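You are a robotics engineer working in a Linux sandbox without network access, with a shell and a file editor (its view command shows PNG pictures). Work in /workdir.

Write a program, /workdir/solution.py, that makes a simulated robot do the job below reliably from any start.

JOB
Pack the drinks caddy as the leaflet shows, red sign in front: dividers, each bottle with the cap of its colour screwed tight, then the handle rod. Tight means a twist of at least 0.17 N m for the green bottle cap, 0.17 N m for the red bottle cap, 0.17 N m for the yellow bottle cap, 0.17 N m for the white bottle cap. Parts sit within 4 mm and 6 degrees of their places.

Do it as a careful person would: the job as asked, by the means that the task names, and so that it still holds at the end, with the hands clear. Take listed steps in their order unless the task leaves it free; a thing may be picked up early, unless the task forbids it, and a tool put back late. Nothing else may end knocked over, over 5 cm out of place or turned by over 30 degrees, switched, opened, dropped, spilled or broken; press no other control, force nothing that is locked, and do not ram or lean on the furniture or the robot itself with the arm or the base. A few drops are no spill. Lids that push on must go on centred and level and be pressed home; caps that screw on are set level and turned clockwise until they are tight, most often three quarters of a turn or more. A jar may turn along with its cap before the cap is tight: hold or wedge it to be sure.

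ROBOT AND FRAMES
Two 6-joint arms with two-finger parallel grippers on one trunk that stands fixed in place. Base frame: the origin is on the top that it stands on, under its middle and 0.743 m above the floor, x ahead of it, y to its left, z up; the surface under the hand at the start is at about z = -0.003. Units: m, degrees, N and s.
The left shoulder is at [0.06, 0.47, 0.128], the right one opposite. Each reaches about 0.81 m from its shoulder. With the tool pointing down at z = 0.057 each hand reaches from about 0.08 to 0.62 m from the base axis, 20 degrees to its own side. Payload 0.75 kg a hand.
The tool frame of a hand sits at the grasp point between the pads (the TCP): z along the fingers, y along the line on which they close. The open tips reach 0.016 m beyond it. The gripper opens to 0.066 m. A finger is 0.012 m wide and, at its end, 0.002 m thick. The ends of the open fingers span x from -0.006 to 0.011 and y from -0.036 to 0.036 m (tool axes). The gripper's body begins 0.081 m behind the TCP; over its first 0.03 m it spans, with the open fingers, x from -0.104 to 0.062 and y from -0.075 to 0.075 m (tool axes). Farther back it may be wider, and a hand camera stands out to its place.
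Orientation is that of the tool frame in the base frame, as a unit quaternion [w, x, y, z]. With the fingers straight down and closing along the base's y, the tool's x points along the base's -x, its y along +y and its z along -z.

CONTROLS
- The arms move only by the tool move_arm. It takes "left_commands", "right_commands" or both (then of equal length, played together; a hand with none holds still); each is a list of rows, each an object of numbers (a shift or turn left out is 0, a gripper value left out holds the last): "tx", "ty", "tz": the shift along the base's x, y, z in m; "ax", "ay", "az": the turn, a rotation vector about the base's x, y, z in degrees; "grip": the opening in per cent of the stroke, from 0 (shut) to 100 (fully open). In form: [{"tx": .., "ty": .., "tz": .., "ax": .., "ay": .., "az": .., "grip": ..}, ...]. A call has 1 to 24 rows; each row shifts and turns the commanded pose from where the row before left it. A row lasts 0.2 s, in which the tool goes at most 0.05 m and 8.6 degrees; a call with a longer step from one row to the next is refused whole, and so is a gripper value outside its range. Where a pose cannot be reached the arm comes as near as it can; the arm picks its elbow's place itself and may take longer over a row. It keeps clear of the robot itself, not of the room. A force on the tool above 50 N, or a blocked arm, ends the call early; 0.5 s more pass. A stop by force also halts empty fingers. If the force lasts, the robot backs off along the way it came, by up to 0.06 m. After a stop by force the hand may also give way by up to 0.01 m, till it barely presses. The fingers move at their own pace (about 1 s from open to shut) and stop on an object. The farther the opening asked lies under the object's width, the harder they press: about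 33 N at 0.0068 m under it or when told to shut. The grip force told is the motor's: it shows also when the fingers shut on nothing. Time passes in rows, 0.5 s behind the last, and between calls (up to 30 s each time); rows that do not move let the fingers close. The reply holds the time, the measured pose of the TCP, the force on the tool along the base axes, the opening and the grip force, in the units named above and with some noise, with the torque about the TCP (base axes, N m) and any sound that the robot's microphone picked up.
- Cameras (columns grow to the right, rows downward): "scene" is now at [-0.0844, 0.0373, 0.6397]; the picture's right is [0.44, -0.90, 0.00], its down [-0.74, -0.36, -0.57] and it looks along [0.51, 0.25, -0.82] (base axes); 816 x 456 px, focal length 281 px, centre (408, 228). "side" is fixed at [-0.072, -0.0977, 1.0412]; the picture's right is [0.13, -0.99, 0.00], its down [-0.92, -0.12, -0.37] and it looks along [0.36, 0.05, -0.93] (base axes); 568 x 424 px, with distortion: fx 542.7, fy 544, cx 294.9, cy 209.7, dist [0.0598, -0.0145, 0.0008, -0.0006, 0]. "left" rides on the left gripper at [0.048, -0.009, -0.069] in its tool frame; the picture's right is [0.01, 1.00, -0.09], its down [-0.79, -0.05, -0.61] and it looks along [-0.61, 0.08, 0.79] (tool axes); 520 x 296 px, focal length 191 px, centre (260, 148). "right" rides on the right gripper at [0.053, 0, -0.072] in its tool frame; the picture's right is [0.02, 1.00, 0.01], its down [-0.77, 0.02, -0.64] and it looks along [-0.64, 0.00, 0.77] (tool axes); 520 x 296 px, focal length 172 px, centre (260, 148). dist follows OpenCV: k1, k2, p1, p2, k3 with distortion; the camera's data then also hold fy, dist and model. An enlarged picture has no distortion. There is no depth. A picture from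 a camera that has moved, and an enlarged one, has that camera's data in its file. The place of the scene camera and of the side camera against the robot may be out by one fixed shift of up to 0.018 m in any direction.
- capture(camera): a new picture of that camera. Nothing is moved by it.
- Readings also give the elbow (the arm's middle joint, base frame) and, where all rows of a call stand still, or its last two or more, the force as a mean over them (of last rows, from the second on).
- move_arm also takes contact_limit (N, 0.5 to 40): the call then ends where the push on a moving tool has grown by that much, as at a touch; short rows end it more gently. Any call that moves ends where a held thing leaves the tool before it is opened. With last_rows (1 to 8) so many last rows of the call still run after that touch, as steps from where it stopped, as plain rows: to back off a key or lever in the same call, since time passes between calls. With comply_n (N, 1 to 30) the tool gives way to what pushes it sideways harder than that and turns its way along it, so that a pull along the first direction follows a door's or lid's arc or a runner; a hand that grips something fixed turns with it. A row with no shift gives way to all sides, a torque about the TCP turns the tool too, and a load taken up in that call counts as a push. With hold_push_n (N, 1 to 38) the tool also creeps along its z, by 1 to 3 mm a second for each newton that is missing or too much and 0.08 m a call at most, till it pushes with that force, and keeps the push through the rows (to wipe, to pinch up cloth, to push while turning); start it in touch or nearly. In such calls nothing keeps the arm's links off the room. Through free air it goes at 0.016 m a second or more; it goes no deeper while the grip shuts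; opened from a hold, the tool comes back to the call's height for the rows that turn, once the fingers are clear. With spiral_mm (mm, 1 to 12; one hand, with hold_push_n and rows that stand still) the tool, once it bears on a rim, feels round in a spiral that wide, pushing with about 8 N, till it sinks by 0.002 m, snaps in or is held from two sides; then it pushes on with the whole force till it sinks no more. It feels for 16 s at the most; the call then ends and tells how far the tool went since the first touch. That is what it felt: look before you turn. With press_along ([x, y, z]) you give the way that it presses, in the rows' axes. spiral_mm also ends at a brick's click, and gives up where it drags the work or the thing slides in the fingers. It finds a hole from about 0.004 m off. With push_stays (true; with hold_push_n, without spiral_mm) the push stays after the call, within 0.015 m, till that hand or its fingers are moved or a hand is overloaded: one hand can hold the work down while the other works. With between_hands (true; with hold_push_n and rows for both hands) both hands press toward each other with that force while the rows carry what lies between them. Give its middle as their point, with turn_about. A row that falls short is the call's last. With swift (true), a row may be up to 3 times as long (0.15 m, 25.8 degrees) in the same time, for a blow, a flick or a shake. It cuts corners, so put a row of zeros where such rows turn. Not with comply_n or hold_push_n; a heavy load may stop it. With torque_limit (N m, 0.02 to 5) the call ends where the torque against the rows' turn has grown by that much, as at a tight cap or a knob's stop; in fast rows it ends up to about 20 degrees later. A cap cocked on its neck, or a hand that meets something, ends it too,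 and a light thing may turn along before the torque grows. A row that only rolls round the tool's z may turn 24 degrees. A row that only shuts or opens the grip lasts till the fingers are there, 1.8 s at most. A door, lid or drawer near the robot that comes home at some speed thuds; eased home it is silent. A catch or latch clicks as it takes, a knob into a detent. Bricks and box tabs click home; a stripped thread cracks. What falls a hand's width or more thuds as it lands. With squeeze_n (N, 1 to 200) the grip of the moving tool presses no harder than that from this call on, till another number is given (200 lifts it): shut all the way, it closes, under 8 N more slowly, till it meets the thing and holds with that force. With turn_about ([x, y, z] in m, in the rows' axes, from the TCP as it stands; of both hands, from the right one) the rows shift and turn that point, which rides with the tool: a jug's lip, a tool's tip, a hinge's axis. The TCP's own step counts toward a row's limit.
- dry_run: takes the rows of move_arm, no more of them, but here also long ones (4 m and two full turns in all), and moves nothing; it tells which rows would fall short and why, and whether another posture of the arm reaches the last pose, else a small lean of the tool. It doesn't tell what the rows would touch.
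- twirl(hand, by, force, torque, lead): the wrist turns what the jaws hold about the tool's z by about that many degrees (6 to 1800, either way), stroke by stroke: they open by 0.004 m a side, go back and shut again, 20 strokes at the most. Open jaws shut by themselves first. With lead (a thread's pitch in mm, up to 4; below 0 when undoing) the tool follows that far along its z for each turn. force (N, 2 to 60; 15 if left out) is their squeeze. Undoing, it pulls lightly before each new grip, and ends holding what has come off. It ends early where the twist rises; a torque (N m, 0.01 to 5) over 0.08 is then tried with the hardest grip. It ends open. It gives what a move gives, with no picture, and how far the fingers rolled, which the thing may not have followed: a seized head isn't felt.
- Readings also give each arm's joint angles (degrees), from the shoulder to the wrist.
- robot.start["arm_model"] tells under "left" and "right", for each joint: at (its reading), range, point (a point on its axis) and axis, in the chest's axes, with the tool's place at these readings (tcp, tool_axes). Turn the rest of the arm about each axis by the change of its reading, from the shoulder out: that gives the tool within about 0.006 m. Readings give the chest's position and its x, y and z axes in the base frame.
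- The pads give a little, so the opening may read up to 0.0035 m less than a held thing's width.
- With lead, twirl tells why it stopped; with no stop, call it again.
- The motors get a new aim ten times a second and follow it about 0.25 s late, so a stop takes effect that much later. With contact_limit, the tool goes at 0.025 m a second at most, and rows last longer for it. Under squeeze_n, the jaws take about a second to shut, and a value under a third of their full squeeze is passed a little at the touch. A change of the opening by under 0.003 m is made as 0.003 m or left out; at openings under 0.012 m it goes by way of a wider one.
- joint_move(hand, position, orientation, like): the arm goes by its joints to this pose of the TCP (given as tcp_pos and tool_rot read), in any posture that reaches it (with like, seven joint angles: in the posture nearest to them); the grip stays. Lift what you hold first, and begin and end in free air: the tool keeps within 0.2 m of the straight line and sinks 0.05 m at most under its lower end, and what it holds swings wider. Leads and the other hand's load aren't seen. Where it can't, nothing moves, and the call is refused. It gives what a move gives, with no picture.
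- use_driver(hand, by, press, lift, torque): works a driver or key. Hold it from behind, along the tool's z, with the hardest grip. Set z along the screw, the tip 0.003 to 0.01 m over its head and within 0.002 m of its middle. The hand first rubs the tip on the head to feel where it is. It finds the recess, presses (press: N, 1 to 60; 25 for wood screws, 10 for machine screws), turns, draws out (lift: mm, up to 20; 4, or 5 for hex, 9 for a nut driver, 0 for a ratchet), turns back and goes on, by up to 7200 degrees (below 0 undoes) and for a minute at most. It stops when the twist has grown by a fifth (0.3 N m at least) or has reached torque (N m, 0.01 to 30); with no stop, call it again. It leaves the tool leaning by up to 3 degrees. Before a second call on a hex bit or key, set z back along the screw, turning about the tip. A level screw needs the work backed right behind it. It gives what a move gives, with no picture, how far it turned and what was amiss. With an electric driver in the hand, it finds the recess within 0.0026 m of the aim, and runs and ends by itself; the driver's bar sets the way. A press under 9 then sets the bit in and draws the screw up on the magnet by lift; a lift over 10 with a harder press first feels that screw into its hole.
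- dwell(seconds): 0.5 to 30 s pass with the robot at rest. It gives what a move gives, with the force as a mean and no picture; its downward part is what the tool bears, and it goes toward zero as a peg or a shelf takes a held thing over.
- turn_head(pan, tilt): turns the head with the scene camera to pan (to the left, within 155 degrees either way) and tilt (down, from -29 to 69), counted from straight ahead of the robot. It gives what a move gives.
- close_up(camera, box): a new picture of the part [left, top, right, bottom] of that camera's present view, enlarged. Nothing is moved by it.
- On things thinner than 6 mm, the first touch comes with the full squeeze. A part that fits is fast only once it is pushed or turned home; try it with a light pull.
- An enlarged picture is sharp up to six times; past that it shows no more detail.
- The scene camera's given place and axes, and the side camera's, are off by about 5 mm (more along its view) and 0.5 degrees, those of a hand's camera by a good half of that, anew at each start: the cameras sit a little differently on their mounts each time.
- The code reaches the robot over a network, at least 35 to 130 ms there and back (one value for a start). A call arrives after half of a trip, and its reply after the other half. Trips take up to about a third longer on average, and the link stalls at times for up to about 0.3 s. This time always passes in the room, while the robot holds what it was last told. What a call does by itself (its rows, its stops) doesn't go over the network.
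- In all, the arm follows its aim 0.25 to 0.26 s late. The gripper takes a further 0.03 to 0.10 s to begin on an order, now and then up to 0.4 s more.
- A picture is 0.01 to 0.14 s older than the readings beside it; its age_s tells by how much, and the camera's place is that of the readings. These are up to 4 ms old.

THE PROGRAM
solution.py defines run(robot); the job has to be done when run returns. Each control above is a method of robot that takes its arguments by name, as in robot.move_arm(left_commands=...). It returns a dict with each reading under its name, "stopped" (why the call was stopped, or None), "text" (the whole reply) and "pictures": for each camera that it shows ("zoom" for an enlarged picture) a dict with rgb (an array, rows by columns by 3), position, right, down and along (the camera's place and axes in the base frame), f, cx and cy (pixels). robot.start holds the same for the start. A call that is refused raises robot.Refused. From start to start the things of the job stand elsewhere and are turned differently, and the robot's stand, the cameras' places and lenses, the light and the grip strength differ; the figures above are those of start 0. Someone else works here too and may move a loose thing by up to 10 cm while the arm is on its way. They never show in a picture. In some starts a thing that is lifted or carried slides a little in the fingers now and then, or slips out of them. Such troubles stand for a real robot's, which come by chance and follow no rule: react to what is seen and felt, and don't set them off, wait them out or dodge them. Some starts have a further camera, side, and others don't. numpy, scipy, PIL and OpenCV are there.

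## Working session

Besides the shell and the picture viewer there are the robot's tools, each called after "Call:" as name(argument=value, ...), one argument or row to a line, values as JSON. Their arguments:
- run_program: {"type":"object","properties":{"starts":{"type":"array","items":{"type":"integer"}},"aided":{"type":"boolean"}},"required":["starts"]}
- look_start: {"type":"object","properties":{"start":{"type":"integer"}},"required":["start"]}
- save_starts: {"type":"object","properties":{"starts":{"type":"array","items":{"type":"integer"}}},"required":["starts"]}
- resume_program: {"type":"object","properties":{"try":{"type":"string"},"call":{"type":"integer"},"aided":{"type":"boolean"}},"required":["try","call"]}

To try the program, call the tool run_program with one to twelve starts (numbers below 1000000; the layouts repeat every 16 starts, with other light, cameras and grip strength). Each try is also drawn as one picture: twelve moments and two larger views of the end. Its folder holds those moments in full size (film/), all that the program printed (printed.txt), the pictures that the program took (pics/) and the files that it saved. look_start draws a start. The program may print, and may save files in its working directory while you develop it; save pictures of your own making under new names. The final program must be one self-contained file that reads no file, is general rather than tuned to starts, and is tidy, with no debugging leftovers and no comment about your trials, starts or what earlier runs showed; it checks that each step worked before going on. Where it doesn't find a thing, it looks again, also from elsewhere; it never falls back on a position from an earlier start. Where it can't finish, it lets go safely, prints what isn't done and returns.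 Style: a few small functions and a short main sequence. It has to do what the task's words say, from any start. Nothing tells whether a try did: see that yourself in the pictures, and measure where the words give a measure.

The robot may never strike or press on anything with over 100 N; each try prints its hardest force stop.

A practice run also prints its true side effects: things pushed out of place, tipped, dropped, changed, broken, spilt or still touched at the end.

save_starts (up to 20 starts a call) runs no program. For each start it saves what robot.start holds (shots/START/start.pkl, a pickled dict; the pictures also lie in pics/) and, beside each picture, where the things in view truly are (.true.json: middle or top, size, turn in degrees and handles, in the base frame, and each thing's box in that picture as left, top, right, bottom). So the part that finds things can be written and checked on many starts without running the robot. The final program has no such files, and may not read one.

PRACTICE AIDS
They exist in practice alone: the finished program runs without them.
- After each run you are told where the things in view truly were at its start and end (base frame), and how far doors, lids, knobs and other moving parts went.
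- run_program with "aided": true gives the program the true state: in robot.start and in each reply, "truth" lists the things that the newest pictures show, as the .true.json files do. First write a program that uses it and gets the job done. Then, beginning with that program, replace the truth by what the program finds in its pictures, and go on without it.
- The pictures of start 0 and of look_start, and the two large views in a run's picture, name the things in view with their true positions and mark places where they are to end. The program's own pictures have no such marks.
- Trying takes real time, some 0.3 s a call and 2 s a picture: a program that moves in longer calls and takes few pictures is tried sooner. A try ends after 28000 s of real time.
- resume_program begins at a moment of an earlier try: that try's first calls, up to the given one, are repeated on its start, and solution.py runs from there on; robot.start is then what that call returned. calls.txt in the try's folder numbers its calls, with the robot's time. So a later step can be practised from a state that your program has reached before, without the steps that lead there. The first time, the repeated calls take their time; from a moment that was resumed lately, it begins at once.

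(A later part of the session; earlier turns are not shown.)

```bash
cd /workdir && cat src/d_arm.py src/f_planning.py
```

```text
# ---------------------------------------------------------------- the robot

DOWN = np.diag([-1.0, 1.0, -1.0])
STILL = (0, 0, 0)
STROKE = 66.0
PINCH = np.array([3.5, 0, 9]) * MM
UPPER_ARM, FOREARM, HAND = 0.306, 0.3, 0.2
HAND_CORNERS = np.vstack([grid((-33, 24), (-75, 0, 75), (-81,)), (62, 0, -65), (-108, 0, -111)]) * MM
BASE_REACH = (0.1, 0.08, 0.03)


class Arm(Placed):
    """One arm. Its pose is the true one: the reading plus the error that the cameras last showed."""

    def __init__(self, rig, name):
        self.rig, self.name, self.side, self.carrier = rig, name, 1 if name == "left" else -1, None
        self.shoulder = np.add(rig.state["arm_model"][name]["point"][1], rig.state["chest position"])
        self.error, self.seen, self.drag, self.failures = np.zeros((2, 3)), None, [1.5] * 3, []
        self.load, self.origin, self.bracing = None, None, False
        self.update()
        self.camera = Placed(inv(self.read) @ camera_pose(rig.state["pictures"][name]), self)

    def reading(self, name):
        return np.array(self.rig.state[f"{self.name}_{name}"])

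    def update(self):
        position, quaternion, width = map(self.reading, ("tcp_pos", "tool_rot", "grip_width"))
        self.read = pose(position, Rotation.from_quat(np.roll(quaternion, -1)).as_matrix())
        self.seat, self.opening = nudged(self.read, *self.error), width / MM

    @Placed.T.setter
    def T(self, T):
        self.seat, self.error = T, np.array(gap(self.read, T))

    def hinge(self, rider):
        return self.T @ pose(PINCH)

    def hand(self):
        return Body(self.name, hand_shape(round(self.opening)), carrier=self)

    def wide_open(self):
        return self.opening > STROKE - 3

    def doubt(self):
        """Standard deviations of its pose (mm, degrees): they grow with the way since the last look."""
        if self.seen is None:
            return np.array([8, 8, 8, 3, 3, 4.5])
        shift, turn = gap(self.seen, self.read)
        way = 20 * norm(shift) + 0.04 * norm(turn)
        return np.array([1, 1, 1, 0.33, 0.33, 0.33]) * (min(1 + way, 4) if way > 0.04 or not self.wide_open() else 0.1)

    def pivot(self):
        """The frame that is steered: at the tip of the load, or else the tool's."""
        return pose(apply(inv(self.T), self.load.world(self.load.shape.tip))) if self.load else np.eye(4)

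    def expected(self, T):
        """The reading at a true pose. The present error counts less the farther off that is."""
        return nudged(T, *-self.error * max(0, 1 - norm(T[:3, 3] - self.T[:3, 3]) / 0.3))

    def joints(self, T):
        """Stretch (0 to 1), then forearm roll, wrist pitch and wrist roll in degrees, for a tool pose."""
        T = self.expected(T)
        wrist = T[:3, 3] - HAND * T[:3, 2] - self.shoulder
        reach = norm(wrist)
        across = unit([-wrist[1], wrist[0], 0])
        bend = np.arccos(np.clip((FOREARM ** 2 + reach ** 2 - UPPER_ARM ** 2) / (2 * FOREARM * reach), -1, 1))
        forearm, z = rot(np.degrees(bend) * across) @ unit(wrist), T[:3, 2]
        bent = z * np.copysign(1, self.reading("joint angles")[5])
        x = np.cross(unit(np.cross(forearm, bent)), z)
        angles = (np.arctan2(bent @ across, bent @ np.cross(across, forearm)), np.arccos(forearm @ z),
                  np.arctan2(np.cross(x, T[:3, 0]) @ z, x @ T[:3, 0]))
        return reach / (UPPER_ARM + FOREARM), *np.degrees(angles)

    def slack(self, T):
        """How far a pose is inside the arm's range: below 0 out of reach, 1 or more at ease."""
        stretch, twist, pitch, roll = self.joints(T)
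        T = self.expected(T)
        x, y, _ = along(T, -HAND)[:3, 3]
        from_base = (apply(T, HAND_CORNERS) - self.shoulder) * (1, -self.side, 1) - BASE_REACH
        return min((0.985 - stretch) / 0.06, (stretch - 0.25) / 0.1, (100 - abs(twist)) / 40,
                   (120 - pitch) / 10, (pitch - 15) / 20, (168 - abs(roll)) / 20,
                   (np.hypot(x, max(y * self.side, 0)) - 0.065) / 0.045, from_base.max(1).min() / 0.025)

    def line(self, start, goal, step):
        """Poses along a straight line. They turn about the vertical, the way round that the wrist allows."""
        roll = self.joints(goal)[3] - self.joints(start)[3] if norm(gap(start, goal)[1]) > 20 else 0
        start, goal = start @ self.pivot(), goal @ self.pivot()
        *_, z, w = Rotation.from_matrix((goal @ inv(start))[:3, :3]).as_quat()
        yaw = wrap(2 * np.degrees(np.arctan2(z, w)) + roll) - roll
        shift, tilt = gap(start, nudged(goal, turn=(0, 0, -yaw)))
        n = int(max(norm(shift) / step, (norm(tilt) + abs(yaw)) / 8)) + 1
        return [nudged(nudged(start, t * shift, t * tilt), turn=(0, 0, t * yaw)) @ inv(self.pivot())
                for t in np.arange(n + 1) / n]

    def send(self, rows):
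        """Play rows of (shift, turn) or (shift, turn, opening in mm)."""
        rows = [dict(zip(("tx", "ty", "tz", "ax", "ay", "az", "grip"),
                         map(float, [*row[0], *row[1], *(min(100, 100 * g / STROKE) for g in row[2:])])))
                for row in rows]
        for k in range(0, len(rows), 24):
            self.rig.call("move_arm", **{f"{self.name}_commands": rows[k:k + 24]})

    def move(self, goal, step=0.03):
        poses = [nudged(T, *-self.error) for T in self.line(self.T, goal, step)]
        self.send([gap(a, b) for a, b in zip(poses, poses[1:])])

    def reach(self, goal, step=0.03):
        """Move, and make up for it if the soft joints fall well short."""
        self.move(goal, step)
        if norm(self.miss(goal)[0]) > 8:
            self.move(goal, 0.01)

    def swing(self, goal, pitch):
        """Go by the joints, to the posture whose wrist is bent by about that much."""
        T = nudged(goal, *-self.error)
        self.rig.call("joint_move", hand=self.name, position=T[:3, 3].tolist(),
                      orientation=np.roll(Rotation.from_matrix(T[:3, :3]).as_quat(), 1).tolist(),
                      like=[*self.reading("joint angles")[:4].tolist(), 0, pitch, 0])
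        self.seen = None

    def miss(self, goal):
        """The shift in mm and the turn that the pivot still has to make to a goal."""
        shift, turn = gap(self.T @ self.pivot(), goal @ self.pivot())
        return shift / MM, turn

    def shift(self, shift, turn):
        """Shift the pivot by so many mm, and turn the tool about it."""
        self.move(nudged(self.T @ self.pivot(), shift * MM, capped(turn, 12)) @ inv(self.pivot()), 0.005)

    def settle(self, goal, within):
        """Creep to within so many mm and degrees of a pose. The joints stick and slip, so that widens with each step."""
        farthest = norm(self.miss(goal)[0]) + 4
        for n in range(16):
            shift, turn = self.miss(goal)
            if max(norm(shift * (1, 1, 0.6)), norm(turn)) < within + 0.08 * n or norm(shift) > farthest:
                break
            self.shift(capped(0.6 * shift, 3), 0.6 * turn)

    def feed(self, goal, way=(0, 0, -1), step=4.0, limit=4.0):
        """Go to a goal along a way in short steps that mend the sideways error. False if something blocks it."""
        if self.slack(goal) < -0.08 * min(1 + self.rig.retries, 5):
            raise Trouble(f"the {self.name} arm does not reach that far")
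        way, aheads = np.array(way), []
        while len(aheads) < 7 or aheads[-7] - aheads[-1] > 1.5:
            shift, turn = self.miss(goal)
            ahead = shift @ way
            aheads.append(ahead)
            if ahead < 1 and norm(turn) < 3:
                break
            self.shift(capped(0.8 * (shift - ahead * way), 6) + min(step, ahead + 1.5) * (ahead >= 1) * way, 0.8 * turn)
            push = -self.reading("ft_force") @ way
            if push > max(np.median(self.drag[-15:]), 1) + limit:
                return False
            if way[2] < -0.5 and ahead - self.miss(goal)[0] @ way > step / 2:
                self.drag.append(push)
        return aheads[-1] < 1

    def roll(self, angle):
        """Turn the wrist clockwise. Returns the twist against that, in N m."""
        rows, z = int(abs(angle) / 21) + 1, self.read[:3, 2]
        self.send([(STILL, angle / rows * z)] * rows)
        return -z @ self.reading("moment")

    def grip(self, opening):
        self.send([(STILL, STILL, opening)])


class Rig:
    """The robot: its last readings, its two arms and its cameras."""

    def __init__(self, robot):
        self.robot, self.state = robot, dict(robot.start)
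        self.left, self.right = self.arms = [Arm(self, name) for name in ("left", "right")]
        self.head = Placed(camera_pose(self.state["pictures"]["scene"]))
        self.parts = {name: Body(name, shape) for kind, shape in KINDS.items() for name in TINTS if name.endswith(kind)}
        self.caddy, self.rod, self.clarity, self.table = self.parts["caddy"], self.parts["rod"], 0.62, 0.0
        self.back, self.behind, self.retries = ZONE[0][1], False, 0

    def known(self):
        return [part for part in self.parts.values() if part.known]

    def packed(self):
        return [part for part in self.known() if part.rides(self.caddy)]

    def call(self, control, **arguments):
        reply = getattr(self.robot, control)(**arguments)
        self.state.update({key: value for key, value in reply.items() if key != "pictures"})
        for arm in self.arms:
            arm.update()
        if reply["stopped"]:
            raise Trouble(reply["stopped"])
        return reply

    def aim_head(self, pan, tilt):
        self.call("turn_head", pan=pan, tilt=tilt)
        self.head.T = camera_pose(self.call("capture", camera="scene")["pictures"]["scene"])

    def view(self, points, arm=None):
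        """A picture from an arm's camera or from the head, enlarged to the given points."""
        name, camera = (arm.name, arm.camera) if arm else ("scene", self.head)
        whole = View(self.state["pictures"][name], camera)
        uv = np.clip(whole.project(points), 0, whole.size)
        half = np.clip(max(np.ptp(uv, axis=0) / whole.size) / 2, 1 / 12, 1 / 2) * whole.size
        middle = np.clip((uv.min(0) + uv.max(0)) / 2, half, whole.size - half)
        box = [int(v) for v in (*(middle - half), *(middle + half))]
        picture = self.call("close_up", camera=name, box=box)["pictures"]["zoom"]
        return View(picture, camera, [a.hand() for a in self.arms])

    def calibrate(self, arm):
        """Find where the hand camera truly sits, from the open fingertips in its picture."""
        tips = Body("fingertips", fingertip_shape(arm.opening), carrier=arm)
        view = self.view(tips.bounds(8), arm)
        view.hands, sd = [], [4, 4, 4, 0.05, 0.05, 0.05]
        search(arm.camera, sd, [view], [tips])
        return fit([view], [tips], {arm.camera: sd})[tips]


# ---------------------------------------------------------------- planning

CRASH = 1000
LEAFLET_LEAN = 0.4


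def leeway(rig, arm, T):
    """The arm's slack at a pose, or less if the hand is near the table or the leaflet that leans behind the parts."""
    x, _, z = apply(T, [PINCH, *HAND_CORNERS]).T
    return min(arm.slack(T), (z[1:].min() - rig.table - 0.024) / 0.03, (rig.back + LEAFLET_LEAN * z - x).min() / 0.03)


def clearances(rig, T, opening, load=None, ignore=None):
    """The room in mm between each part and a hand at T with its load."""
    tool = Placed(T)
    moving = [Body("", hand_shape(round(opening)), carrier=tool)]
    moving += [Body("", load.shape, load.seat, load.scale, tool)] if load else []
    return np.array([min(body.distance(part) for body in moving) for part in rig.known()
                     if not part.rides(ignore) and not part.rides(load)] + [ROOMY])


def leg_cost(rig, arm, start, goal, bound=CRASH):
    """The length of a straight move, plus penalties for passing near things or the ends of the arm's range, or high with a load."""
    cost, widest = norm(gap(start, goal)[0]), -np.inf
    for T in arm.line(start, goal, 0.01):
        room = clearances(rig, T, arm.opening, arm.load)
        low = (apply(T, arm.pivot()[:3, 3])[2] - rig.table) / MM - 5
        cost += 0.75 * (np.maximum(1 - np.r_[room, low] / ROOMY, 0) ** 3).sum() + CRASH * (room < np.minimum(widest - 4, 3)).any()
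        cost += 10 * max(0.2 - leeway(rig, arm, T), 0) + 1.5 * max(T[0, 3] - 0.45, 0)
        cost += max(low - 120, 0) * MM if arm.load and arm.load.shape in (BOTTLE, LONG, SHORT) else 0
        widest = np.maximum(widest, room)
        if cost > bound:
            break
    return cost


def detours(rig, arm, T):
    """Ways (cost, poses) from a pose into the open: up or aside, and from there on toward the arm's own side."""
    sides = ((0, 0), (-0.06, 0), (0.06, 0), (-0.11, 0), (0.11, 0), (0, 0.1 * arm.side))
    ends = [nudged(T, (*side, up)) for up in (0, 0.04, 0.09, 0.14) for side in sides]
    ways = sorted(((leg_cost(rig, arm, T, end), [end]) for end in ends), key=lambda way: way[0])
    return ways + [(cost + leg_cost(rig, arm, end, far), [end, far]) for cost, (end,) in ways[:8]
                   for far in [nudged(end, (0, 0.18 * arm.side, 0))]]


def travel(rig, arm, goal):
    """Go to a pose by the cheapest way: straight, or by a detour at either end."""
    best, stops = leg_cost(rig, arm, arm.T, goal), []
    if best > norm(gap(arm.T, goal)[0]) + 0.1:
        ways = [(a + b + norm(gap(A[-1], B[-1])[0]), a + b, A, B)
                for (a, A), (b, B) in product(detours(rig, arm, arm.T), detours(rig, arm, goal))]
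        for least, ends, A, B in sorted(ways, key=lambda way: way[0]):
            cost = ends + leg_cost(rig, arm, A[-1], B[-1], min(best, CRASH) - ends) if least < 0.9 * best else best
            if cost < best:
                best, stops = cost, A + B[::-1]
    if best > CRASH:
        raise Trouble(f"there is no free way for the {arm.name} hand")
    for T in (*stops, goal):
        if norm(np.r_[arm.miss(T)]) > 12 or T is goal:
            arm.reach(T, 0.02 if arm.load else 0.03)


def grasp(part, point, azimuth, tilt):
    """The pose of the tool, in the part's frame, that pinches one of its points."""
    return part.at(point, rot(0, 0, azimuth) @ rot(0, tilt, 0) @ DOWN) @ pose(-PINCH)


def ease(rig, arm, T, opening, part):
    """How comfortable a hand pose is: below 0 it is out of reach or collides, 1 is all that can be asked.

    Each grip that has failed there halves it.
    """
    slack = min(leeway(rig, arm, T), arm.slack(raised(T, 0.08)) + 0.1, arm.slack(along(T, -0.06)) + 0.1)
    failures = sum(norm(shift) < 0.01 and norm(turn) < 35 for shift, turn in (gap(F, T) for F in arm.failures))
    return slack if slack < 0 else min(2 * slack, 1, clearances(rig, T, opening, ignore=part).min() / 15) / 2 ** failures


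def choose(rig, arms, part, grasps, goals, opening):
    """The best (merit, arm, grasp, goal) to take a part from where it is to one of the goals.

    The first arm is taken if it does well enough.
    """
    options = []
    for arm in arms:
        if any(option[0] > 0.3 for option in options):
            break
        rated = {}
        for hold, bonus in grasps:
            T = part.T @ hold
            here = ease(rig, arm, T, opening, part) + 0.2
            bonus -= 0.0005 * norm(gap(arm.T, T)[1]) + 0.1 * norm(gap(arm.T, T)[0])
            for goal in goals if here > 0 else ():
                key = tuple((goal.T @ hold).round(3).flat)
                there = rated[key] = rated.get(key) or ease(rig, arm, goal.T @ hold, opening - 6, part)
                options.append((min(here, there) + 0.1 * (here + there) + bonus, arm, hold, goal))
    return max(options, key=lambda option: option[0], default=(-1, None, None, None))
```

```bash
cd /workdir && cat src/e_finding.py; cat dev/s.sh dev/b.sh dev/hook.py dev/e10.py; dev/s.sh 046
```

```text
# ---------------------------------------------------------------- finding the parts

ZONE = ((-0.1, 0.6), (-0.39, 0.45))
IN_SIGHT = np.array([(0.1, -0.2, 0), (0.1, 0.42, 0), (0.35, -0.36, 0), (0.56, -0.22, 0.15), (0.52, 0.42, 0.05)])
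CLOSE_BY = grid((-0.1, 0.25), (-0.39, 0.39), (0,))
TINTS = {"caddy": (0.14, 0.23), "long divider": (0.13, 0.21), "short divider": (0.24, 0.27), "rod": (0.11, 0.27),
         "green cap": (-0.48, 0.43), "red cap": (0.83, 0), "yellow cap": (0.13, 0.88), "white cap": (0, -0.04),
         "green bottle": (-0.06, 0.52), "red bottle": (0.9, -0.27), "yellow bottle": (0.25, 0.9),
         "white bottle": (0.01, -0.02)}
KINDS = {"caddy": CADDY, "bottle": BOTTLE, "cap": CAP, "long divider": LONG, "short divider": SHORT, "rod": ROD}
YAW_STEP = {BOTTLE: 15, CAP: 180}
REST_HEIGHT = {CADDY: 0, BOTTLE: 5 * MM, ROD: 25 * MM}
FALLEN = {BOTTLE: ((19, 90, 0), (24, 90, 90)), ROD: ((-10, 0, 0), (-18, 0, 0)),  # height of the middle, tilt, roll
          **dict.fromkeys((LONG, SHORT), ((2, 90, 0), (9, 102, 0), (12, 72, 0), (25, 45, 0)))}


def freedom(body, slide, sink, turn):
    """Standard deviations of the pose of a body at rest."""
    tilt = turn if body.fallen() else min(turn, 3) if body.shape is ROD else 0.1
    return [slide, slide, sink, tilt, tilt, turn * (body.shape is not CAP)]


def tint_error(tints, name, palest=0.7):
    """How far tints are from a part's own, which may look paler or deeper."""
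    own = np.array(TINTS[name])
    return norm(tints - np.clip(tints @ own / (own @ own), palest, 1.6)[..., None] * own, axis=-1)


def coloured_points(shape):
    """Where a shape shows its colour: a bottle does on its shoulder."""
    return shape.skin[abs(shape.skin[:, 2] - 94) < 8] if shape is BOTTLE else shape.skin


def colour_of(view, body, others):
    return view.tint(body.world(coloured_points(body.shape)), [body, *others])


def wrong_colour(rig, view, part):
    """Whether another part of the same shape is seen in its place."""
    tint = colour_of(view, part, rig.known())
    errors = {other: tint_error(tint, other.name, 0.35) for other in rig.parts.values() if other.shape is part.shape}
    return errors[part] > min(errors.values()) + 0.15


def postures(part, fallen):
    """The poses in which a part may rest on the origin."""
    return np.array([pose(R=rot(0, 0, yaw)) for yaw in range(0, 180, YAW_STEP.get(part.shape, 5))]
                    + [part.at((0, 0, height), rot(0, 0, yaw) @ rot(tilt, 0, 0) @ rot(0, 0, roll)) @ part.at(-part.shape.middle)
                       for height, tilt, roll in FALLEN.get(part.shape, ()) if fallen for yaw in range(0, 360, 8)])


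def proposals(view, part, poses, height, others, count):
    """Bodies in those poses, anywhere in the zone, where the picture has the part's edges and colour."""
    shape, scale, tile, rows = part.shape, part.scale, 0.14, []
    colour = np.exp(-0.5 * (tint_error(view.tints(), part.name) / (0.06 + 0.08 * norm(TINTS[part.name]))) ** 2)
    skin = np.random.default_rng(0).choice(coloured_points(shape), 40)
    offsets = grid(*[np.arange(-tile / 2, tile / 2, 5 * MM)] * 2, (0, ))
    motions = motions_of(Placed(np.eye(4)), np.c_[offsets / MM, 0 * offsets])
    for middle in grid(*(np.arange(low + tile / 2, high + tile / 3, tile) for low, high in ZONE), (height,)):
        for n, T in enumerate(poses):
            trial = Body("", shape, pose(middle) @ T, scale)
            coloured = view.sample(colour[None], 0, trial.world(skin), motions)
            near = np.flatnonzero(coloured > 0.15)
            if len(near):
                scores = Outline(view, [trial], count=100).scores(motions[near], view.closeness(3))
                scores = scores * view.contains(trial.bounds()).mean() + 0.3 * np.minimum(coloured[near], 0.6)
                rows += [(scores[k], *(middle + offsets[near[k]]), n) for k in peaks(scores, offsets[near], 0.025, 5)]
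    rows, found = np.reshape(rows, (-1, 5)), []
    looks = np.array([[*np.outer(T[:3, 0], T[:3, 0]).flat, *T[:3, 2]] for T in poses])
    for place in rows[peaks(rows[:, 0], rows[:, 1:4], 0.02, 8 * count), 1:4]:
        here = rows[norm(rows[:, 1:4] - place, axis=1) < 0.012]
        best = here[peaks(here[:, 0], looks[np.int32(here[:, 4])], 0.64, 4 if shape is BOTTLE else 1)]
        found.append([Body("", shape, pose(row[1:4]) @ poses[int(row[4])], scale) for row in best])
    found = [bodies for bodies in found if in_sight(view, bodies[0], others) > 0.5 and not overlaps(bodies[0], others, 6)]
    return sum(found[:count], [])


def overlaps(body, others, depth=2.3):
    """Whether it lies within another body. Thin parts stand well apart."""
    points = body.world(np.vstack([body.shape.skin, body.shape.corners.mean(0)]))
    return any(other.shape.distance(other.local(points)) < (3 if {body.shape, other.shape} == {LONG, SHORT} else -depth)
               for other in others)


def in_sight(view, body, others):
    """The share of a body's outline that is in the picture and behind nothing else."""
    shape, eye = body.shape, body.local(view.T[:3, 3])
    return len(view.edges(body, others)) / max(np.sum(~shape.hides(eye, shape.points[shape.outline(eye)])), 1)


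def merit(view, body, others):
    """How much a body at its pose looks like the part that it is named for."""
    share = fit([view], [body], {body: freedom(body, 2, 1, 2)}, others, (1.5, 1))[body]
    return share * min(1, 0.5 + in_sight(view, body, others)) - tint_error(colour_of(view, body, others), body.name)


def oddness(rig, body):
    """What speaks against a place: it is behind the work, or a close look has not shown the part there."""
    disproved = any(norm(body.T[:3, 3] - place) < 0.02 for place in rig.parts[body.name].disproved)
    return 3 * max(body.bounds()[:, 0].max() - rig.back, 0) + 0.3 * disproved


def locate(rig, view, wanted, least):
    """Search a picture for parts of one shape, and tell them by colour. The first one found gives the scale."""
    shape, first = wanted[0].shape, not rig.known()
    others = [other for other in rig.known() if not any(other.rides(part) for part in wanted)]
    height = rig.table + REST_HEIGHT.get(shape, 8 * MM)
    trials = [Body(part.name, shape, body.T, part.scale * size) for part in wanted
              for body in proposals(view, part, postures(part, rig.retries), height, others, 4 - first + rig.retries)
              for size in ((0.94, 1, 1.06) if first else (1,))]
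    for body in trials * (2 if shape is CADDY else 1):
        search(body, freedom(body, 3, 2, 5), [view], [body], others)
        fit([view], [body], {body: freedom(body, 3, 2, 4)}, others, scale_sd=0.03 * first)
    for _ in wanted:
        merits = {body: merit(view, body, others) - oddness(rig, body) for body in trials if not overlaps(body, others)}
        best = max(merits, key=merits.get, default=None)
        if not best or merits[best] < least:
            return False
        part = rig.parts[best.name]
        part.carrier, part.T, part.scale, part.known = None, best.T, best.scale, True
        others, trials = [*others, part], [body for body in trials if body.name != best.name]
    return True


def face_sign(view, caddy):
    """Turn the caddy's frame so that its -y wall is the one with the red sign."""
    if caddy.local(view.T[:3, 3])[1] > 0:
        caddy.T = nudged(caddy.T, turn=(0, 0, 180))
    red_green, green_blue = view.tint(caddy.world(grid(span(36, 6), (-57.3,), range(15, 42, 4))), [caddy])
    if red_green - green_blue < 0.08:
        caddy.T = nudged(caddy.T, turn=(0, 0, 180))


def find_missing(rig, view, least):
    for shape in KINDS.values():
        missing = [part for part in rig.parts.values() if part.shape is shape and not part.known]
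        if missing and (shape is CADDY or rig.caddy.known):
            for part in missing:
                part.scale = rig.caddy.scale
            locate(rig, view, missing, least)
            if shape is CADDY and rig.caddy.known:
                face_sign(view, rig.caddy)
            if shape is BOTTLE and len(missing) == 4 and len(rig.known()) > 3:
                rig.back = max(part.T[0, 3] for part in rig.known()) + 0.05


def find_caddy(rig):
    """Find the caddy and what it holds, also if it was moved: by the head camera, or by a hand's that has stood still."""
    def sighting(arm, margin, widths):
        caddy.T = start
        view = rig.view(caddy.bounds(margin), arm)
        return match(caddy, freedom(caddy, 5, 0.2, 2.5), [view], rig.packed(), rig.known(), widths) - 0.08 * bool(arm), caddy.T

    caddy, start, still = rig.caddy, rig.caddy.T, [arm for arm in rig.arms if arm.doubt()[0] < 1]
    for arm in rig.arms:
        arm.seen = np.eye(4)
    for margin, widths in ((30, (1, 2)), (130, (4, 8, 10))):
        share, caddy.T = max((sighting(arm, margin, widths) for arm in (None, *still)), key=lambda s: s[0])
        if share > 0.45:
            return
    caddy.T, view = start, rig.view(IN_SIGHT)
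    if not locate(rig, view, [caddy], 0.33):
        raise Trouble("the caddy cannot be found")
    face_sign(view, caddy)


def recheck(rig, shape):
    """See by the head camera whether any loose part of a shape has been moved."""
    loose = [part for part in rig.known() if part.shape is shape and not part.carrier]
    view = loose and rig.view(IN_SIGHT)
    for part in loose:
        twin, others = Body(part.name, shape, part.T, part.scale), [other for other in rig.known() if other is not part]
        search(twin, freedom(twin, 3, 2, 5), [view], [twin], others)
        if in_sight(view, twin, others) > 0.3 and merit(view, twin, others) < 0.3:
            locate(rig, view, [part], 0.5)


#!/bin/bash
# s.sh RUN : troubles and calls per step
for d in /workdir/runs/$1_start*; do echo -n "== ${d##*_}: "; grep -nE "^(Trouble|Stopped|Trace|CHECKPOINT|SLOW)|SOUND" $d/log.txt | cut -c1-75 | sed -E 's/CHECKPOINT ([0-9]+) ([0-9]+).*/[\1]\2/; s/Trouble: (the )?//' | tr '\n' ' '; echo; done
#!/bin/bash
# b.sh run_dir [from] [to] : compact log
python3 /workdir/dev/brief.py /workdir/runs/$1/log.txt "${@:2}" | sed 's/v[0-9]*:\.[0-9]*\(\/\.[0-9]*\)\?\(![-0-9,]*t[0-9]*\)\? //g; s/r[0-9.-]*:-\?\.[0-9]* //g; s/ALL0\.5[0-9] //g; s/<settle [^>]*> //g; s/ch[lr][01]\.[0-9]* //g; s/<#\([0-9]*\) v[0-9]* caddy [^>]*> /<#\1 fc> /g; s/DONE est \[[^]]*\] true/DONE/; s/ tilt 0 / /' | cut -c1-${W:-700}


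# ---- development only
import pickle, time, os
np.set_printoptions(precision=2, suppress=True, linewidth=170)
_n = [0]
def show(tag, view, bodies, others=()):
    k = 1.5 if view.size[0] < 600 else 1.0
    im = cv2.resize(view.rgb[:, :, ::-1].copy(), None, fx=k, fy=k, interpolation=cv2.INTER_CUBIC)
    for n, b in enumerate(bodies):
        for p in view.project(b.world(b.shape.points[view.edges(b, [*bodies, *others])])):
            cv2.circle(im, tuple(np.int32(((p + 0.5) * k - 0.5) * 16)), 11, [(255, 0, 0), (0, 255, 0), (255, 0, 255), (255, 255, 0)][n % 4], -1, cv2.LINE_AA, 4)
    _n[0] += 1
    cv2.putText(im, f'{_n[0]} {tag}', (5, 18), 0, 0.6, (0, 255, 255), 2)
    cv2.imwrite(f'v{_n[0]:03d}_{tag}.jpg', im, [cv2.IMWRITE_JPEG_QUALITY, 88])
def G(A, B):
    s, t = gap(A, B); return f'{s*1000} {t}'
def TR(rig): return {t['name']: t for t in rig.state.get('truth', [])}
NAMES = {'caddy': ('drinks caddy', CADDY), 'long divider': ('long pale divider', LONG), 'short divider': ('short dark divider', SHORT), 'rod': ('handle rod', ROD),
         **{f'{c} cap': (f'{c} bottle cap', CAP) for c in ('green', 'red', 'yellow', 'white')},
         **{f'{c} bottle': (f'{n} bottle', BOTTLE) for c, n in (('green', 'cane juice'), ('red', 'rose drink'), ('yellow', 'turmeric drink'), ('white', 'coconut milk'))}}
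def true_bodies(truth, s=None):
    T = {t['name']: t for t in truth}; out = {}
    s = s or T['drinks caddy']['size'][2] / 0.1953
    for n, (tn, sh) in NAMES.items():
        if tn in T:
            t = T[tn]; z = t['centre'][2] if n == 'rod' else t['foot_top_z'][0]
            out[n] = Body(n, sh, pose((*t['centre'][:2], z), rot(0, 0, t['yaw'])), s)
    return out
def rel(rig, b):
    """estimated and true pose of b in the caddy frame (mm, yaw)"""
    T = TR(rig); c = rig.caddy
    e = np.r_[apply(inv(c.T), b.world(b.shape.middle)) * 1000, wrap(heading(b.T) - heading(c.T), 180)]
    t, tc = T.get(NAMES[b.name][0]), T.get('drinks caddy')
    if not t or not tc: return f'est {e}'
    C = pose((*tc['centre'][:2], tc['foot_top_z'][0]), rot(0, 0, tc['yaw']))
    return f"est {e} true {np.r_[apply(inv(C), t['centre']) * 1000, wrap(t['yaw'] - tc['yaw'], 180)]} tilt {t['tilt']}"
def trace_calls():
    g = globals()
    logf = open('log.txt', 'w'); import builtins
    g['say'] = builtins.print
    g['print'] = lambda *a, **k: builtins.print(*a, file=logf, flush=True)
    _locate = g['locate']
    def locate(rig, view, wanted, least):
        t0 = time.time(); T0 = wanted[0].T; was = wanted[0].known; r = _locate(rig, view, wanted, least)
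        print('RELOCATE' if was else 'locate', [(p.name, p.known) for p in wanted], r, G(T0, wanted[0].T) if was else '', f'{time.time() - t0:.0f}s'); return r
    _resolve = g['resolve']
    def resolve(views, body, others):
        T0 = body.T; _resolve(views, body, others)
        if norm(gap(T0, body.T)[0]) > 0.003 or norm(gap(T0, body.T)[1]) > 5: print('ALIAS', body.name, G(T0, body.T))
    g['resolve'] = resolve
    _travel = g['travel']
    def travel(*a):
        t0 = time.process_time(); _travel(*a)
        if time.process_time() - t0 > 8: print(f'SLOW travel {time.process_time() - t0:.0f}')
    g['travel'] = travel
    _settle = Arm.settle
    def settle(self, goal, within):
        n = self.rig.n; m = np.round(np.r_[self.miss(goal)], 1); _settle(self, goal, within)
        if self.rig.n > n: print(f'settle {self.rig.n - n}', np.round(self.miss(goal)[0], 1), *(['from', m] if within > 1 else []))
    Arm.settle = settle
    g['locate'] = locate
    _find = g['find_missing']
    def find_missing(rig, view, least):
        _find(rig, view, least); show('find', view, rig.known())
    g['find_missing'] = find_missing
    _view = Rig.view
    def view(self, points, arm=None):
        v = _view(self, points, arm); self.recent = (getattr(self, 'recent', []) + [v])[-2:]; return v
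    Rig.view = view
    _call = Rig.call
    def call(self, control, **k):
        self.n = getattr(self, 'n', 0) + 1
        try: r = _call(self, control, **k)
        except Trouble as t: print(f'   #{self.n} STOP'); raise
        if control == 'close_up': self.shots = getattr(self, 'shots', [])[-3:] + [{**r['pictures']['zoom'], 'rgb': cv2.imencode('.png', np.asarray(r['pictures']['zoom']['rgb'], np.uint8))[1]}]
        if r.get('stopped'): print(f'   #{self.n} STOP', r['stopped'])
        for l in r.get('text', '').splitlines():
            if 'sound' in l or 'heard' in l: print(f'   #{self.n} SOUND', l[:100])
        was = self.__dict__.setdefault('was', {}); now = {t['name']: t for t in r.get('truth') or []}
        for name, (tn, _) in NAMES.items():
            if tn in now:
                v = np.r_[np.array(now[tn]['centre']) * 1000, now[tn]['yaw'] * ('cap' not in name), now[tn]['tilt']]
                held = any(self.parts[name].rides(a) for a in self.arms); d = v - was.get(name, v); d[3] = wrap(d[3])
                moved = norm(d[:3]) > 3.5 or abs(d[3]) > (15 if 'bottle' in name else 2.5) or abs(d[4]) > 2.5
                if moved and not held and (not self.parts[name].carrier or abs(d[4]) > 5): print(f'   #{self.n} MOVED {name}', ' '.join(f'{x:.0f}' for x in d))
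                if name == 'caddy': self.just = 'caddy' * bool(moved)
                if moved or held or name not in was or (self.parts[name].carrier and self.__dict__.get('just')): was[name] = v
        return r
    Rig.call = call
    _look = g['look']
    def look(rig, arm, target, *a, **k):
        T0 = arm.T; t0 = time.time(); rig.recent = []; rig.shots = []; before = snapshot(rig)
        s = _look(rig, arm, target, *a, **k)
        if RECORD: pickle.dump(dict(before=before, after=snapshot(rig), shots=rig.shots, args=(arm.name, target.name, a, k), truth=rig.state.get('truth'), share=s['all']), open(f'k{_n[0] + len(rig.recent):03d}.pkl', 'wb'))
        for v in rig.recent: show(target.name.replace(' ', '_'), v, rig.known())
        print(f'#{rig.n} v{_n[0]} look {arm.name} {target.name} {s[target]:.2f}' + (f' ALL{s["all"]:.2f}' if s['all'] < 0.58 else ''), f'load {s[arm.load]:.2f} {rel(rig, arm.load)}' if arm.load else '', 'corr', G(T0, arm.T), f'{time.time() - t0:.0f}s')
        return s
    g['look'] = look
    _fc = g['find_caddy']
    def find_caddy(rig):
        T0 = rig.caddy.T
        try: _fc(rig)
        finally:
            show('head', rig.recent[-1], rig.known()); t = TR(rig).get('drinks caddy')
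            print(f'#{rig.n} v{_n[0]} caddy', rig.caddy.T[:3, 3] * 1000, f'{heading(rig.caddy.T):.1f}', 'moved', G(T0, rig.caddy.T), t and (t['centre'], t['yaw']))
    g['find_caddy'] = find_caddy
    _choose = g['choose']
    def choose(rig, arms, part, *a):
        t0 = time.time(); r = _choose(rig, arms, part, *a)
        if r[1]: print(f'choose {part.name} {r[0]:.2f} {r[1].name} at', apply(r[2], PINCH) * 1000, 'z', r[2][:3, 2], 'x', (r[3].T @ r[2])[:3, 0], f'{time.time() - t0:.1f}s')
        return r
    g['choose'] = choose
    _move = Arm.move
    def move(self, goal, *a, **k):
        far = norm(gap(self.T, goal)[0]) > 0.008
        _move(self, goal, *a, **k)
        if far and VERBOSE: print(f'   #{self.rig.n} move {self.name}', goal[:3, 3] * 1000, 'left', G(self.T, goal), 'F', self.rig.state[self.name + '_ft_force'])
    Arm.move = move
    _roll = Arm.roll
    def roll(self, a):
        m = _roll(self, a)
        if m > 0.12 or m < -0.12: print(f'   roll {a} {m:.2f}')
        return m
    Arm.roll = roll
    _clasp = g['clasp']
    def clasp(arm, part, width):
        try: _clasp(arm, part, width)
        finally:
            if not part.carrier or part.shape is not CAP or abs(arm.opening / part.scale - 34) > 1.5: print(f'grip {arm.opening / part.scale:.1f}')
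    g['clasp'] = clasp
    _feed = Arm.feed
    def feed(self, goal, *a, **k):
        self.steps = []
        r = _feed(self, goal, *a, **k)
        print(f'   #{self.rig.n} feed', r, ' | '.join(self.steps), 'turn', self.miss(goal)[1]); self.steps = None
        return r
    Arm.feed = feed
    _shift = Arm.shift
    def shift(self, *a, **k):
        _shift(self, *a, **k)
        if getattr(self, 'steps', None) is not None:
            import inspect
            g = inspect.currentframe().f_back.f_locals['goal']; m = self.miss(g)[0]; w = inspect.currentframe().f_back.f_locals['way']
            self.steps.append(f'{m[0]:.1f},{m[1]:.1f},{m[2]:.1f} F{-self.reading("ft_force") @ w:.1f}')
    Arm.shift = shift
VERBOSE = False; RECORD = True

import zlib, base64, traceback
def snapshot(rig):
    st = {k: v for k, v in rig.state.items() if k not in ('pictures', 'truth', 'text')}
    st['pictures'] = {k: {**p, 'rgb': np.zeros_like(p['rgb'])} for k, p in rig.state['pictures'].items()}
    d = dict(state=st, back=rig.back, n=rig.n, more=(rig.table, rig.clarity, getattr(rig, 'behind', 0), {k: (p.height, p.aliases) for k, p in rig.parts.items()}), head=rig.head.T, arms=[(a.error, a.camera.seat, a.seen, a.load and a.load.name) for a in rig.arms],
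             parts={k: (p.seat, p.scale, p.known, p.carrier and p.carrier.name) for k, p in rig.parts.items()})
    return base64.b64encode(zlib.compress(pickle.dumps(d))).decode()
def checkpoint(rig, tag):
    open(f'cp_{tag}.txt', 'w').write(snapshot(rig))
    print('CHECKPOINT', tag, rig.n, 'time', rig.state['time_s'])
def restore(robot, text):
    d = pickle.loads(zlib.decompress(base64.b64decode(text)))
    class Rb: start = d['state']
    rig = Rig(Rb); rig.robot = robot; rig.head.T = d['head']; rig.n = d['n']; rig.back = d.get('back', 0.5)
    who = {**rig.parts, 'left': rig.left, 'right': rig.right, None: None}
    for a, (e, c, s, l) in zip(rig.arms, d['arms']):
        a.error, a.camera.seat, a.seen, a.load = e, c, s, who[l]; a.update()
    for k, (seat, scale, known, carrier) in d['parts'].items():
        p = rig.parts[k]; p.seat, p.scale, p.known, p.carrier = seat, scale, known, who[carrier]
    if 'more' in d:
        rig.table, rig.clarity, rig.behind, m = d['more']
        for k, p in rig.parts.items(): p.height, p.aliases = m[k]
    else:
        rig.table = rig.caddy.T[2, 3] * (not rig.caddy.carrier)
        for p in rig.parts.values():
            if p.carrier in rig.parts.values() and p.shape is not ROD: p.aliases, p.height = (), p.seat[2, 3] if p.shape is CAP else FLOOR * p.scale * MM
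    return rig
def guarded(f):
    def run(robot):
        try: f(robot)
        except Exception:
            print(traceback.format_exc()); say(traceback.format_exc()[-300:])
    return run
trace_calls()
_attempt = attempt
def attempt(rig, step, part, *a):
    t0 = time.time(); _attempt(rig, step, part, *a)
    print('DONE', rel(rig, part), f'{time.time() - t0:.0f}s'); checkpoint(rig, f'{STEPS.index((step, part.name)) + 1}')
_clear = clear_hands
def clear_hands(rig):
    _clear(rig); show('end', rig.view(rig.caddy.bounds(40)), [])
_run = run
@guarded
def run(robot):
    if 'CP' not in globals(): return _run(robot)
    rig = restore(robot, CP)
    rig.state.update({k: v for k, v in robot.start.items() if k != 'pictures'})
    for a in rig.arms: a.update()
    try:
        for step, name in STEPS[FROM:globals().get('TO')]: attempt(rig, step, rig.parts[name])
    except Trouble as t: print('Stopped', t)
    clear_hands(rig)
== start48: 22:caddy does not face the front. 39:[1]100 69:[2]170 90:[3]234 112:[4]308 143:[5]404 164:[6]469 188:[7]543 208:[8]600 237:[9]671 261:[10]733 281:[11]786 312:[12]1001 344:[13]1210 375:[14]1422 412:[15]1646 425:[16]1674 437:[17]1709 440:[18]1711 452:[19]1743 500:[20]1877 
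== start49: 26:[1]60 56:[2]134 80:[3]197 103:[4]269 126:[5]340 149:[6]406 172:[7]475 192:[8]538 213:[9]588 235:[10]648 263:[11]728 296:[12]962 336:[13]1203 373:[14]1439 414:[15]1675 426:[16]1713 429:[17]1715 441:[18]1746 455:[19]1784 503:[20]1923 
== start50: 23:[1]58 61:[2]148 81:[3]210 103:[4]277 126:[5]343 148:[6]412 158:stopped in row 4 (right hand): the held thing left the tool; t 184:[7]514 205:[8]576 225:[9]632 247:[10]695 267:[11]748 300:[12]973 327:[13]1183 359:[14]1403 388:[15]1626 400:[16]1659 412:[17]1688 415:[18]1690 418:[19]1692 465:[20]1828 
== start51: 23:caddy does not face the front. 38:[1]102 66:[2]172 87:[3]239 110:[4]315 133:[5]385 157:[6]456 180:[7]521 202:[8]582 223:[9]637 246:[10]699 267:[11]750 296:[12]941 327:[13]1140 357:[14]1360 390:[15]1563 403:[16]1593 415:[17]1625 427:[18]1666 430:[19]1668 479:rod is not centred. 499:rod is not centred. 517:[20]1919 
== start52: 23:[1]57 53:[2]125 71:[3]183 92:[4]249 116:[5]318 144:[6]406 174:[7]493 202:[8]573 222:[9]627 242:[10]682 262:[11]737 306:[12]976 344:[13]1195 381:[14]1419 426:[15]1660 429:[16]1662 450:[17]1720 462:[18]1750 474:[19]1778 482:fingers missed the rod. 531:[20]1938 
== start53: 23:[1]63 53:[2]128 79:[3]210 101:[4]277 124:[5]344 146:[6]407 154:fingers missed the white bottle. 178:[7]499 198:[8]556 219:[9]614 241:[10]671 261:[11]730 299:[12]971 328:[13]1199 361:[14]1431 392:[15]1684 404:[16]1719 429:[17]1787 470:[18]1908 473:[19]1910 527:rod is not centred. 545:rod is not centred. 563:[20]2138 
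== start54: 24:[1]65 52:[2]134 73:[3]196 96:[4]267 112:fingers missed the red bottle. 122:fingers missed the red bottle. 131:fingers missed the red bottle. 140:fingers missed the red bottle. 150:fingers missed the red bottle. 174:[5]462 197:[6]531 221:[7]605 241:[8]661 264:[9]713 288:[10]778 308:[11]826 344:[12]1067 384:[13]1294 434:[14]1542 472:[15]1768 494:[16]1827 508:[17]1869 520:[18]1902 523:[19]1904 583:[20]2069 
== start55: 23:[1]57 53:[2]126 72:[3]187 93:[4]252 117:[5]321 138:[6]389 161:[7]459 181:[8]513 201:[9]566 223:[10]622 243:[11]678 280:[12]918 306:[13]1129 338:[14]1351 372:[15]1567 384:[16]1603 398:[17]1649 410:[18]1680 413:[19]1682 508:rod is not centred. 550:rod is not centred. 588:[20]2077 
== start56: 23:[1]57 53:[2]130 73:[3]189 94:[4]257 103:fingers missed the red bottle. 128:[5]363 158:[6]456 181:[7]518 202:[8]572 225:[9]627 255:[10]714 263:left arm does not reach that far. 266:left arm does not reach that far. 271:left arm does not reach that far. 311:[11]845 359:[12]1087 398:[13]1304 435:[14]1523 481:[15]1748 504:[16]1823 517:[17]1855 520:[18]1857 541:[19]1922 588:[20]2056 
== start57: 23:[1]59 53:[2]127 73:[3]192 94:[4]261 110:fingers missed the red bottle. 134:[5]377 144:stopped in row 1 (right hand): the held thing left the tool; t 168:[6]469 191:[7]535 213:[8]598 233:[9]654 255:[10]719 275:[11]767 313:[12]972 347:[13]1185 382:[14]1386 418:[15]1596 434:[16]1643 446:[17]1675 460:[18]1721 463:[19]1723 510:[20]1859 
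== start58: 23:[1]57 51:[2]125 69:[3]183 90:[4]251 113:[5]318 134:[6]387 158:[7]456 179:[8]516 199:[9]572 220:[10]639 247:[11]716 286:[12]966 326:[13]1210 363:[14]1452 404:[15]1702 416:[16]1732 428:[17]1762 431:[18]1764 434:[19]1766 491:[20]1919 
== start59: 23:[1]53 53:[2]126 74:[3]191 95:[4]261 119:[5]331 140:[6]397 170:[7]481 175:green cap is not as expected. 205:[8]569 225:[9]625 247:[10]687 268:[11]747 301:[12]976 337:[13]1230 377:[14]1492 411:[15]1727 423:[16]1752 435:[17]1782 438:[18]1784 450:[19]1820 498:[20]1954 
```

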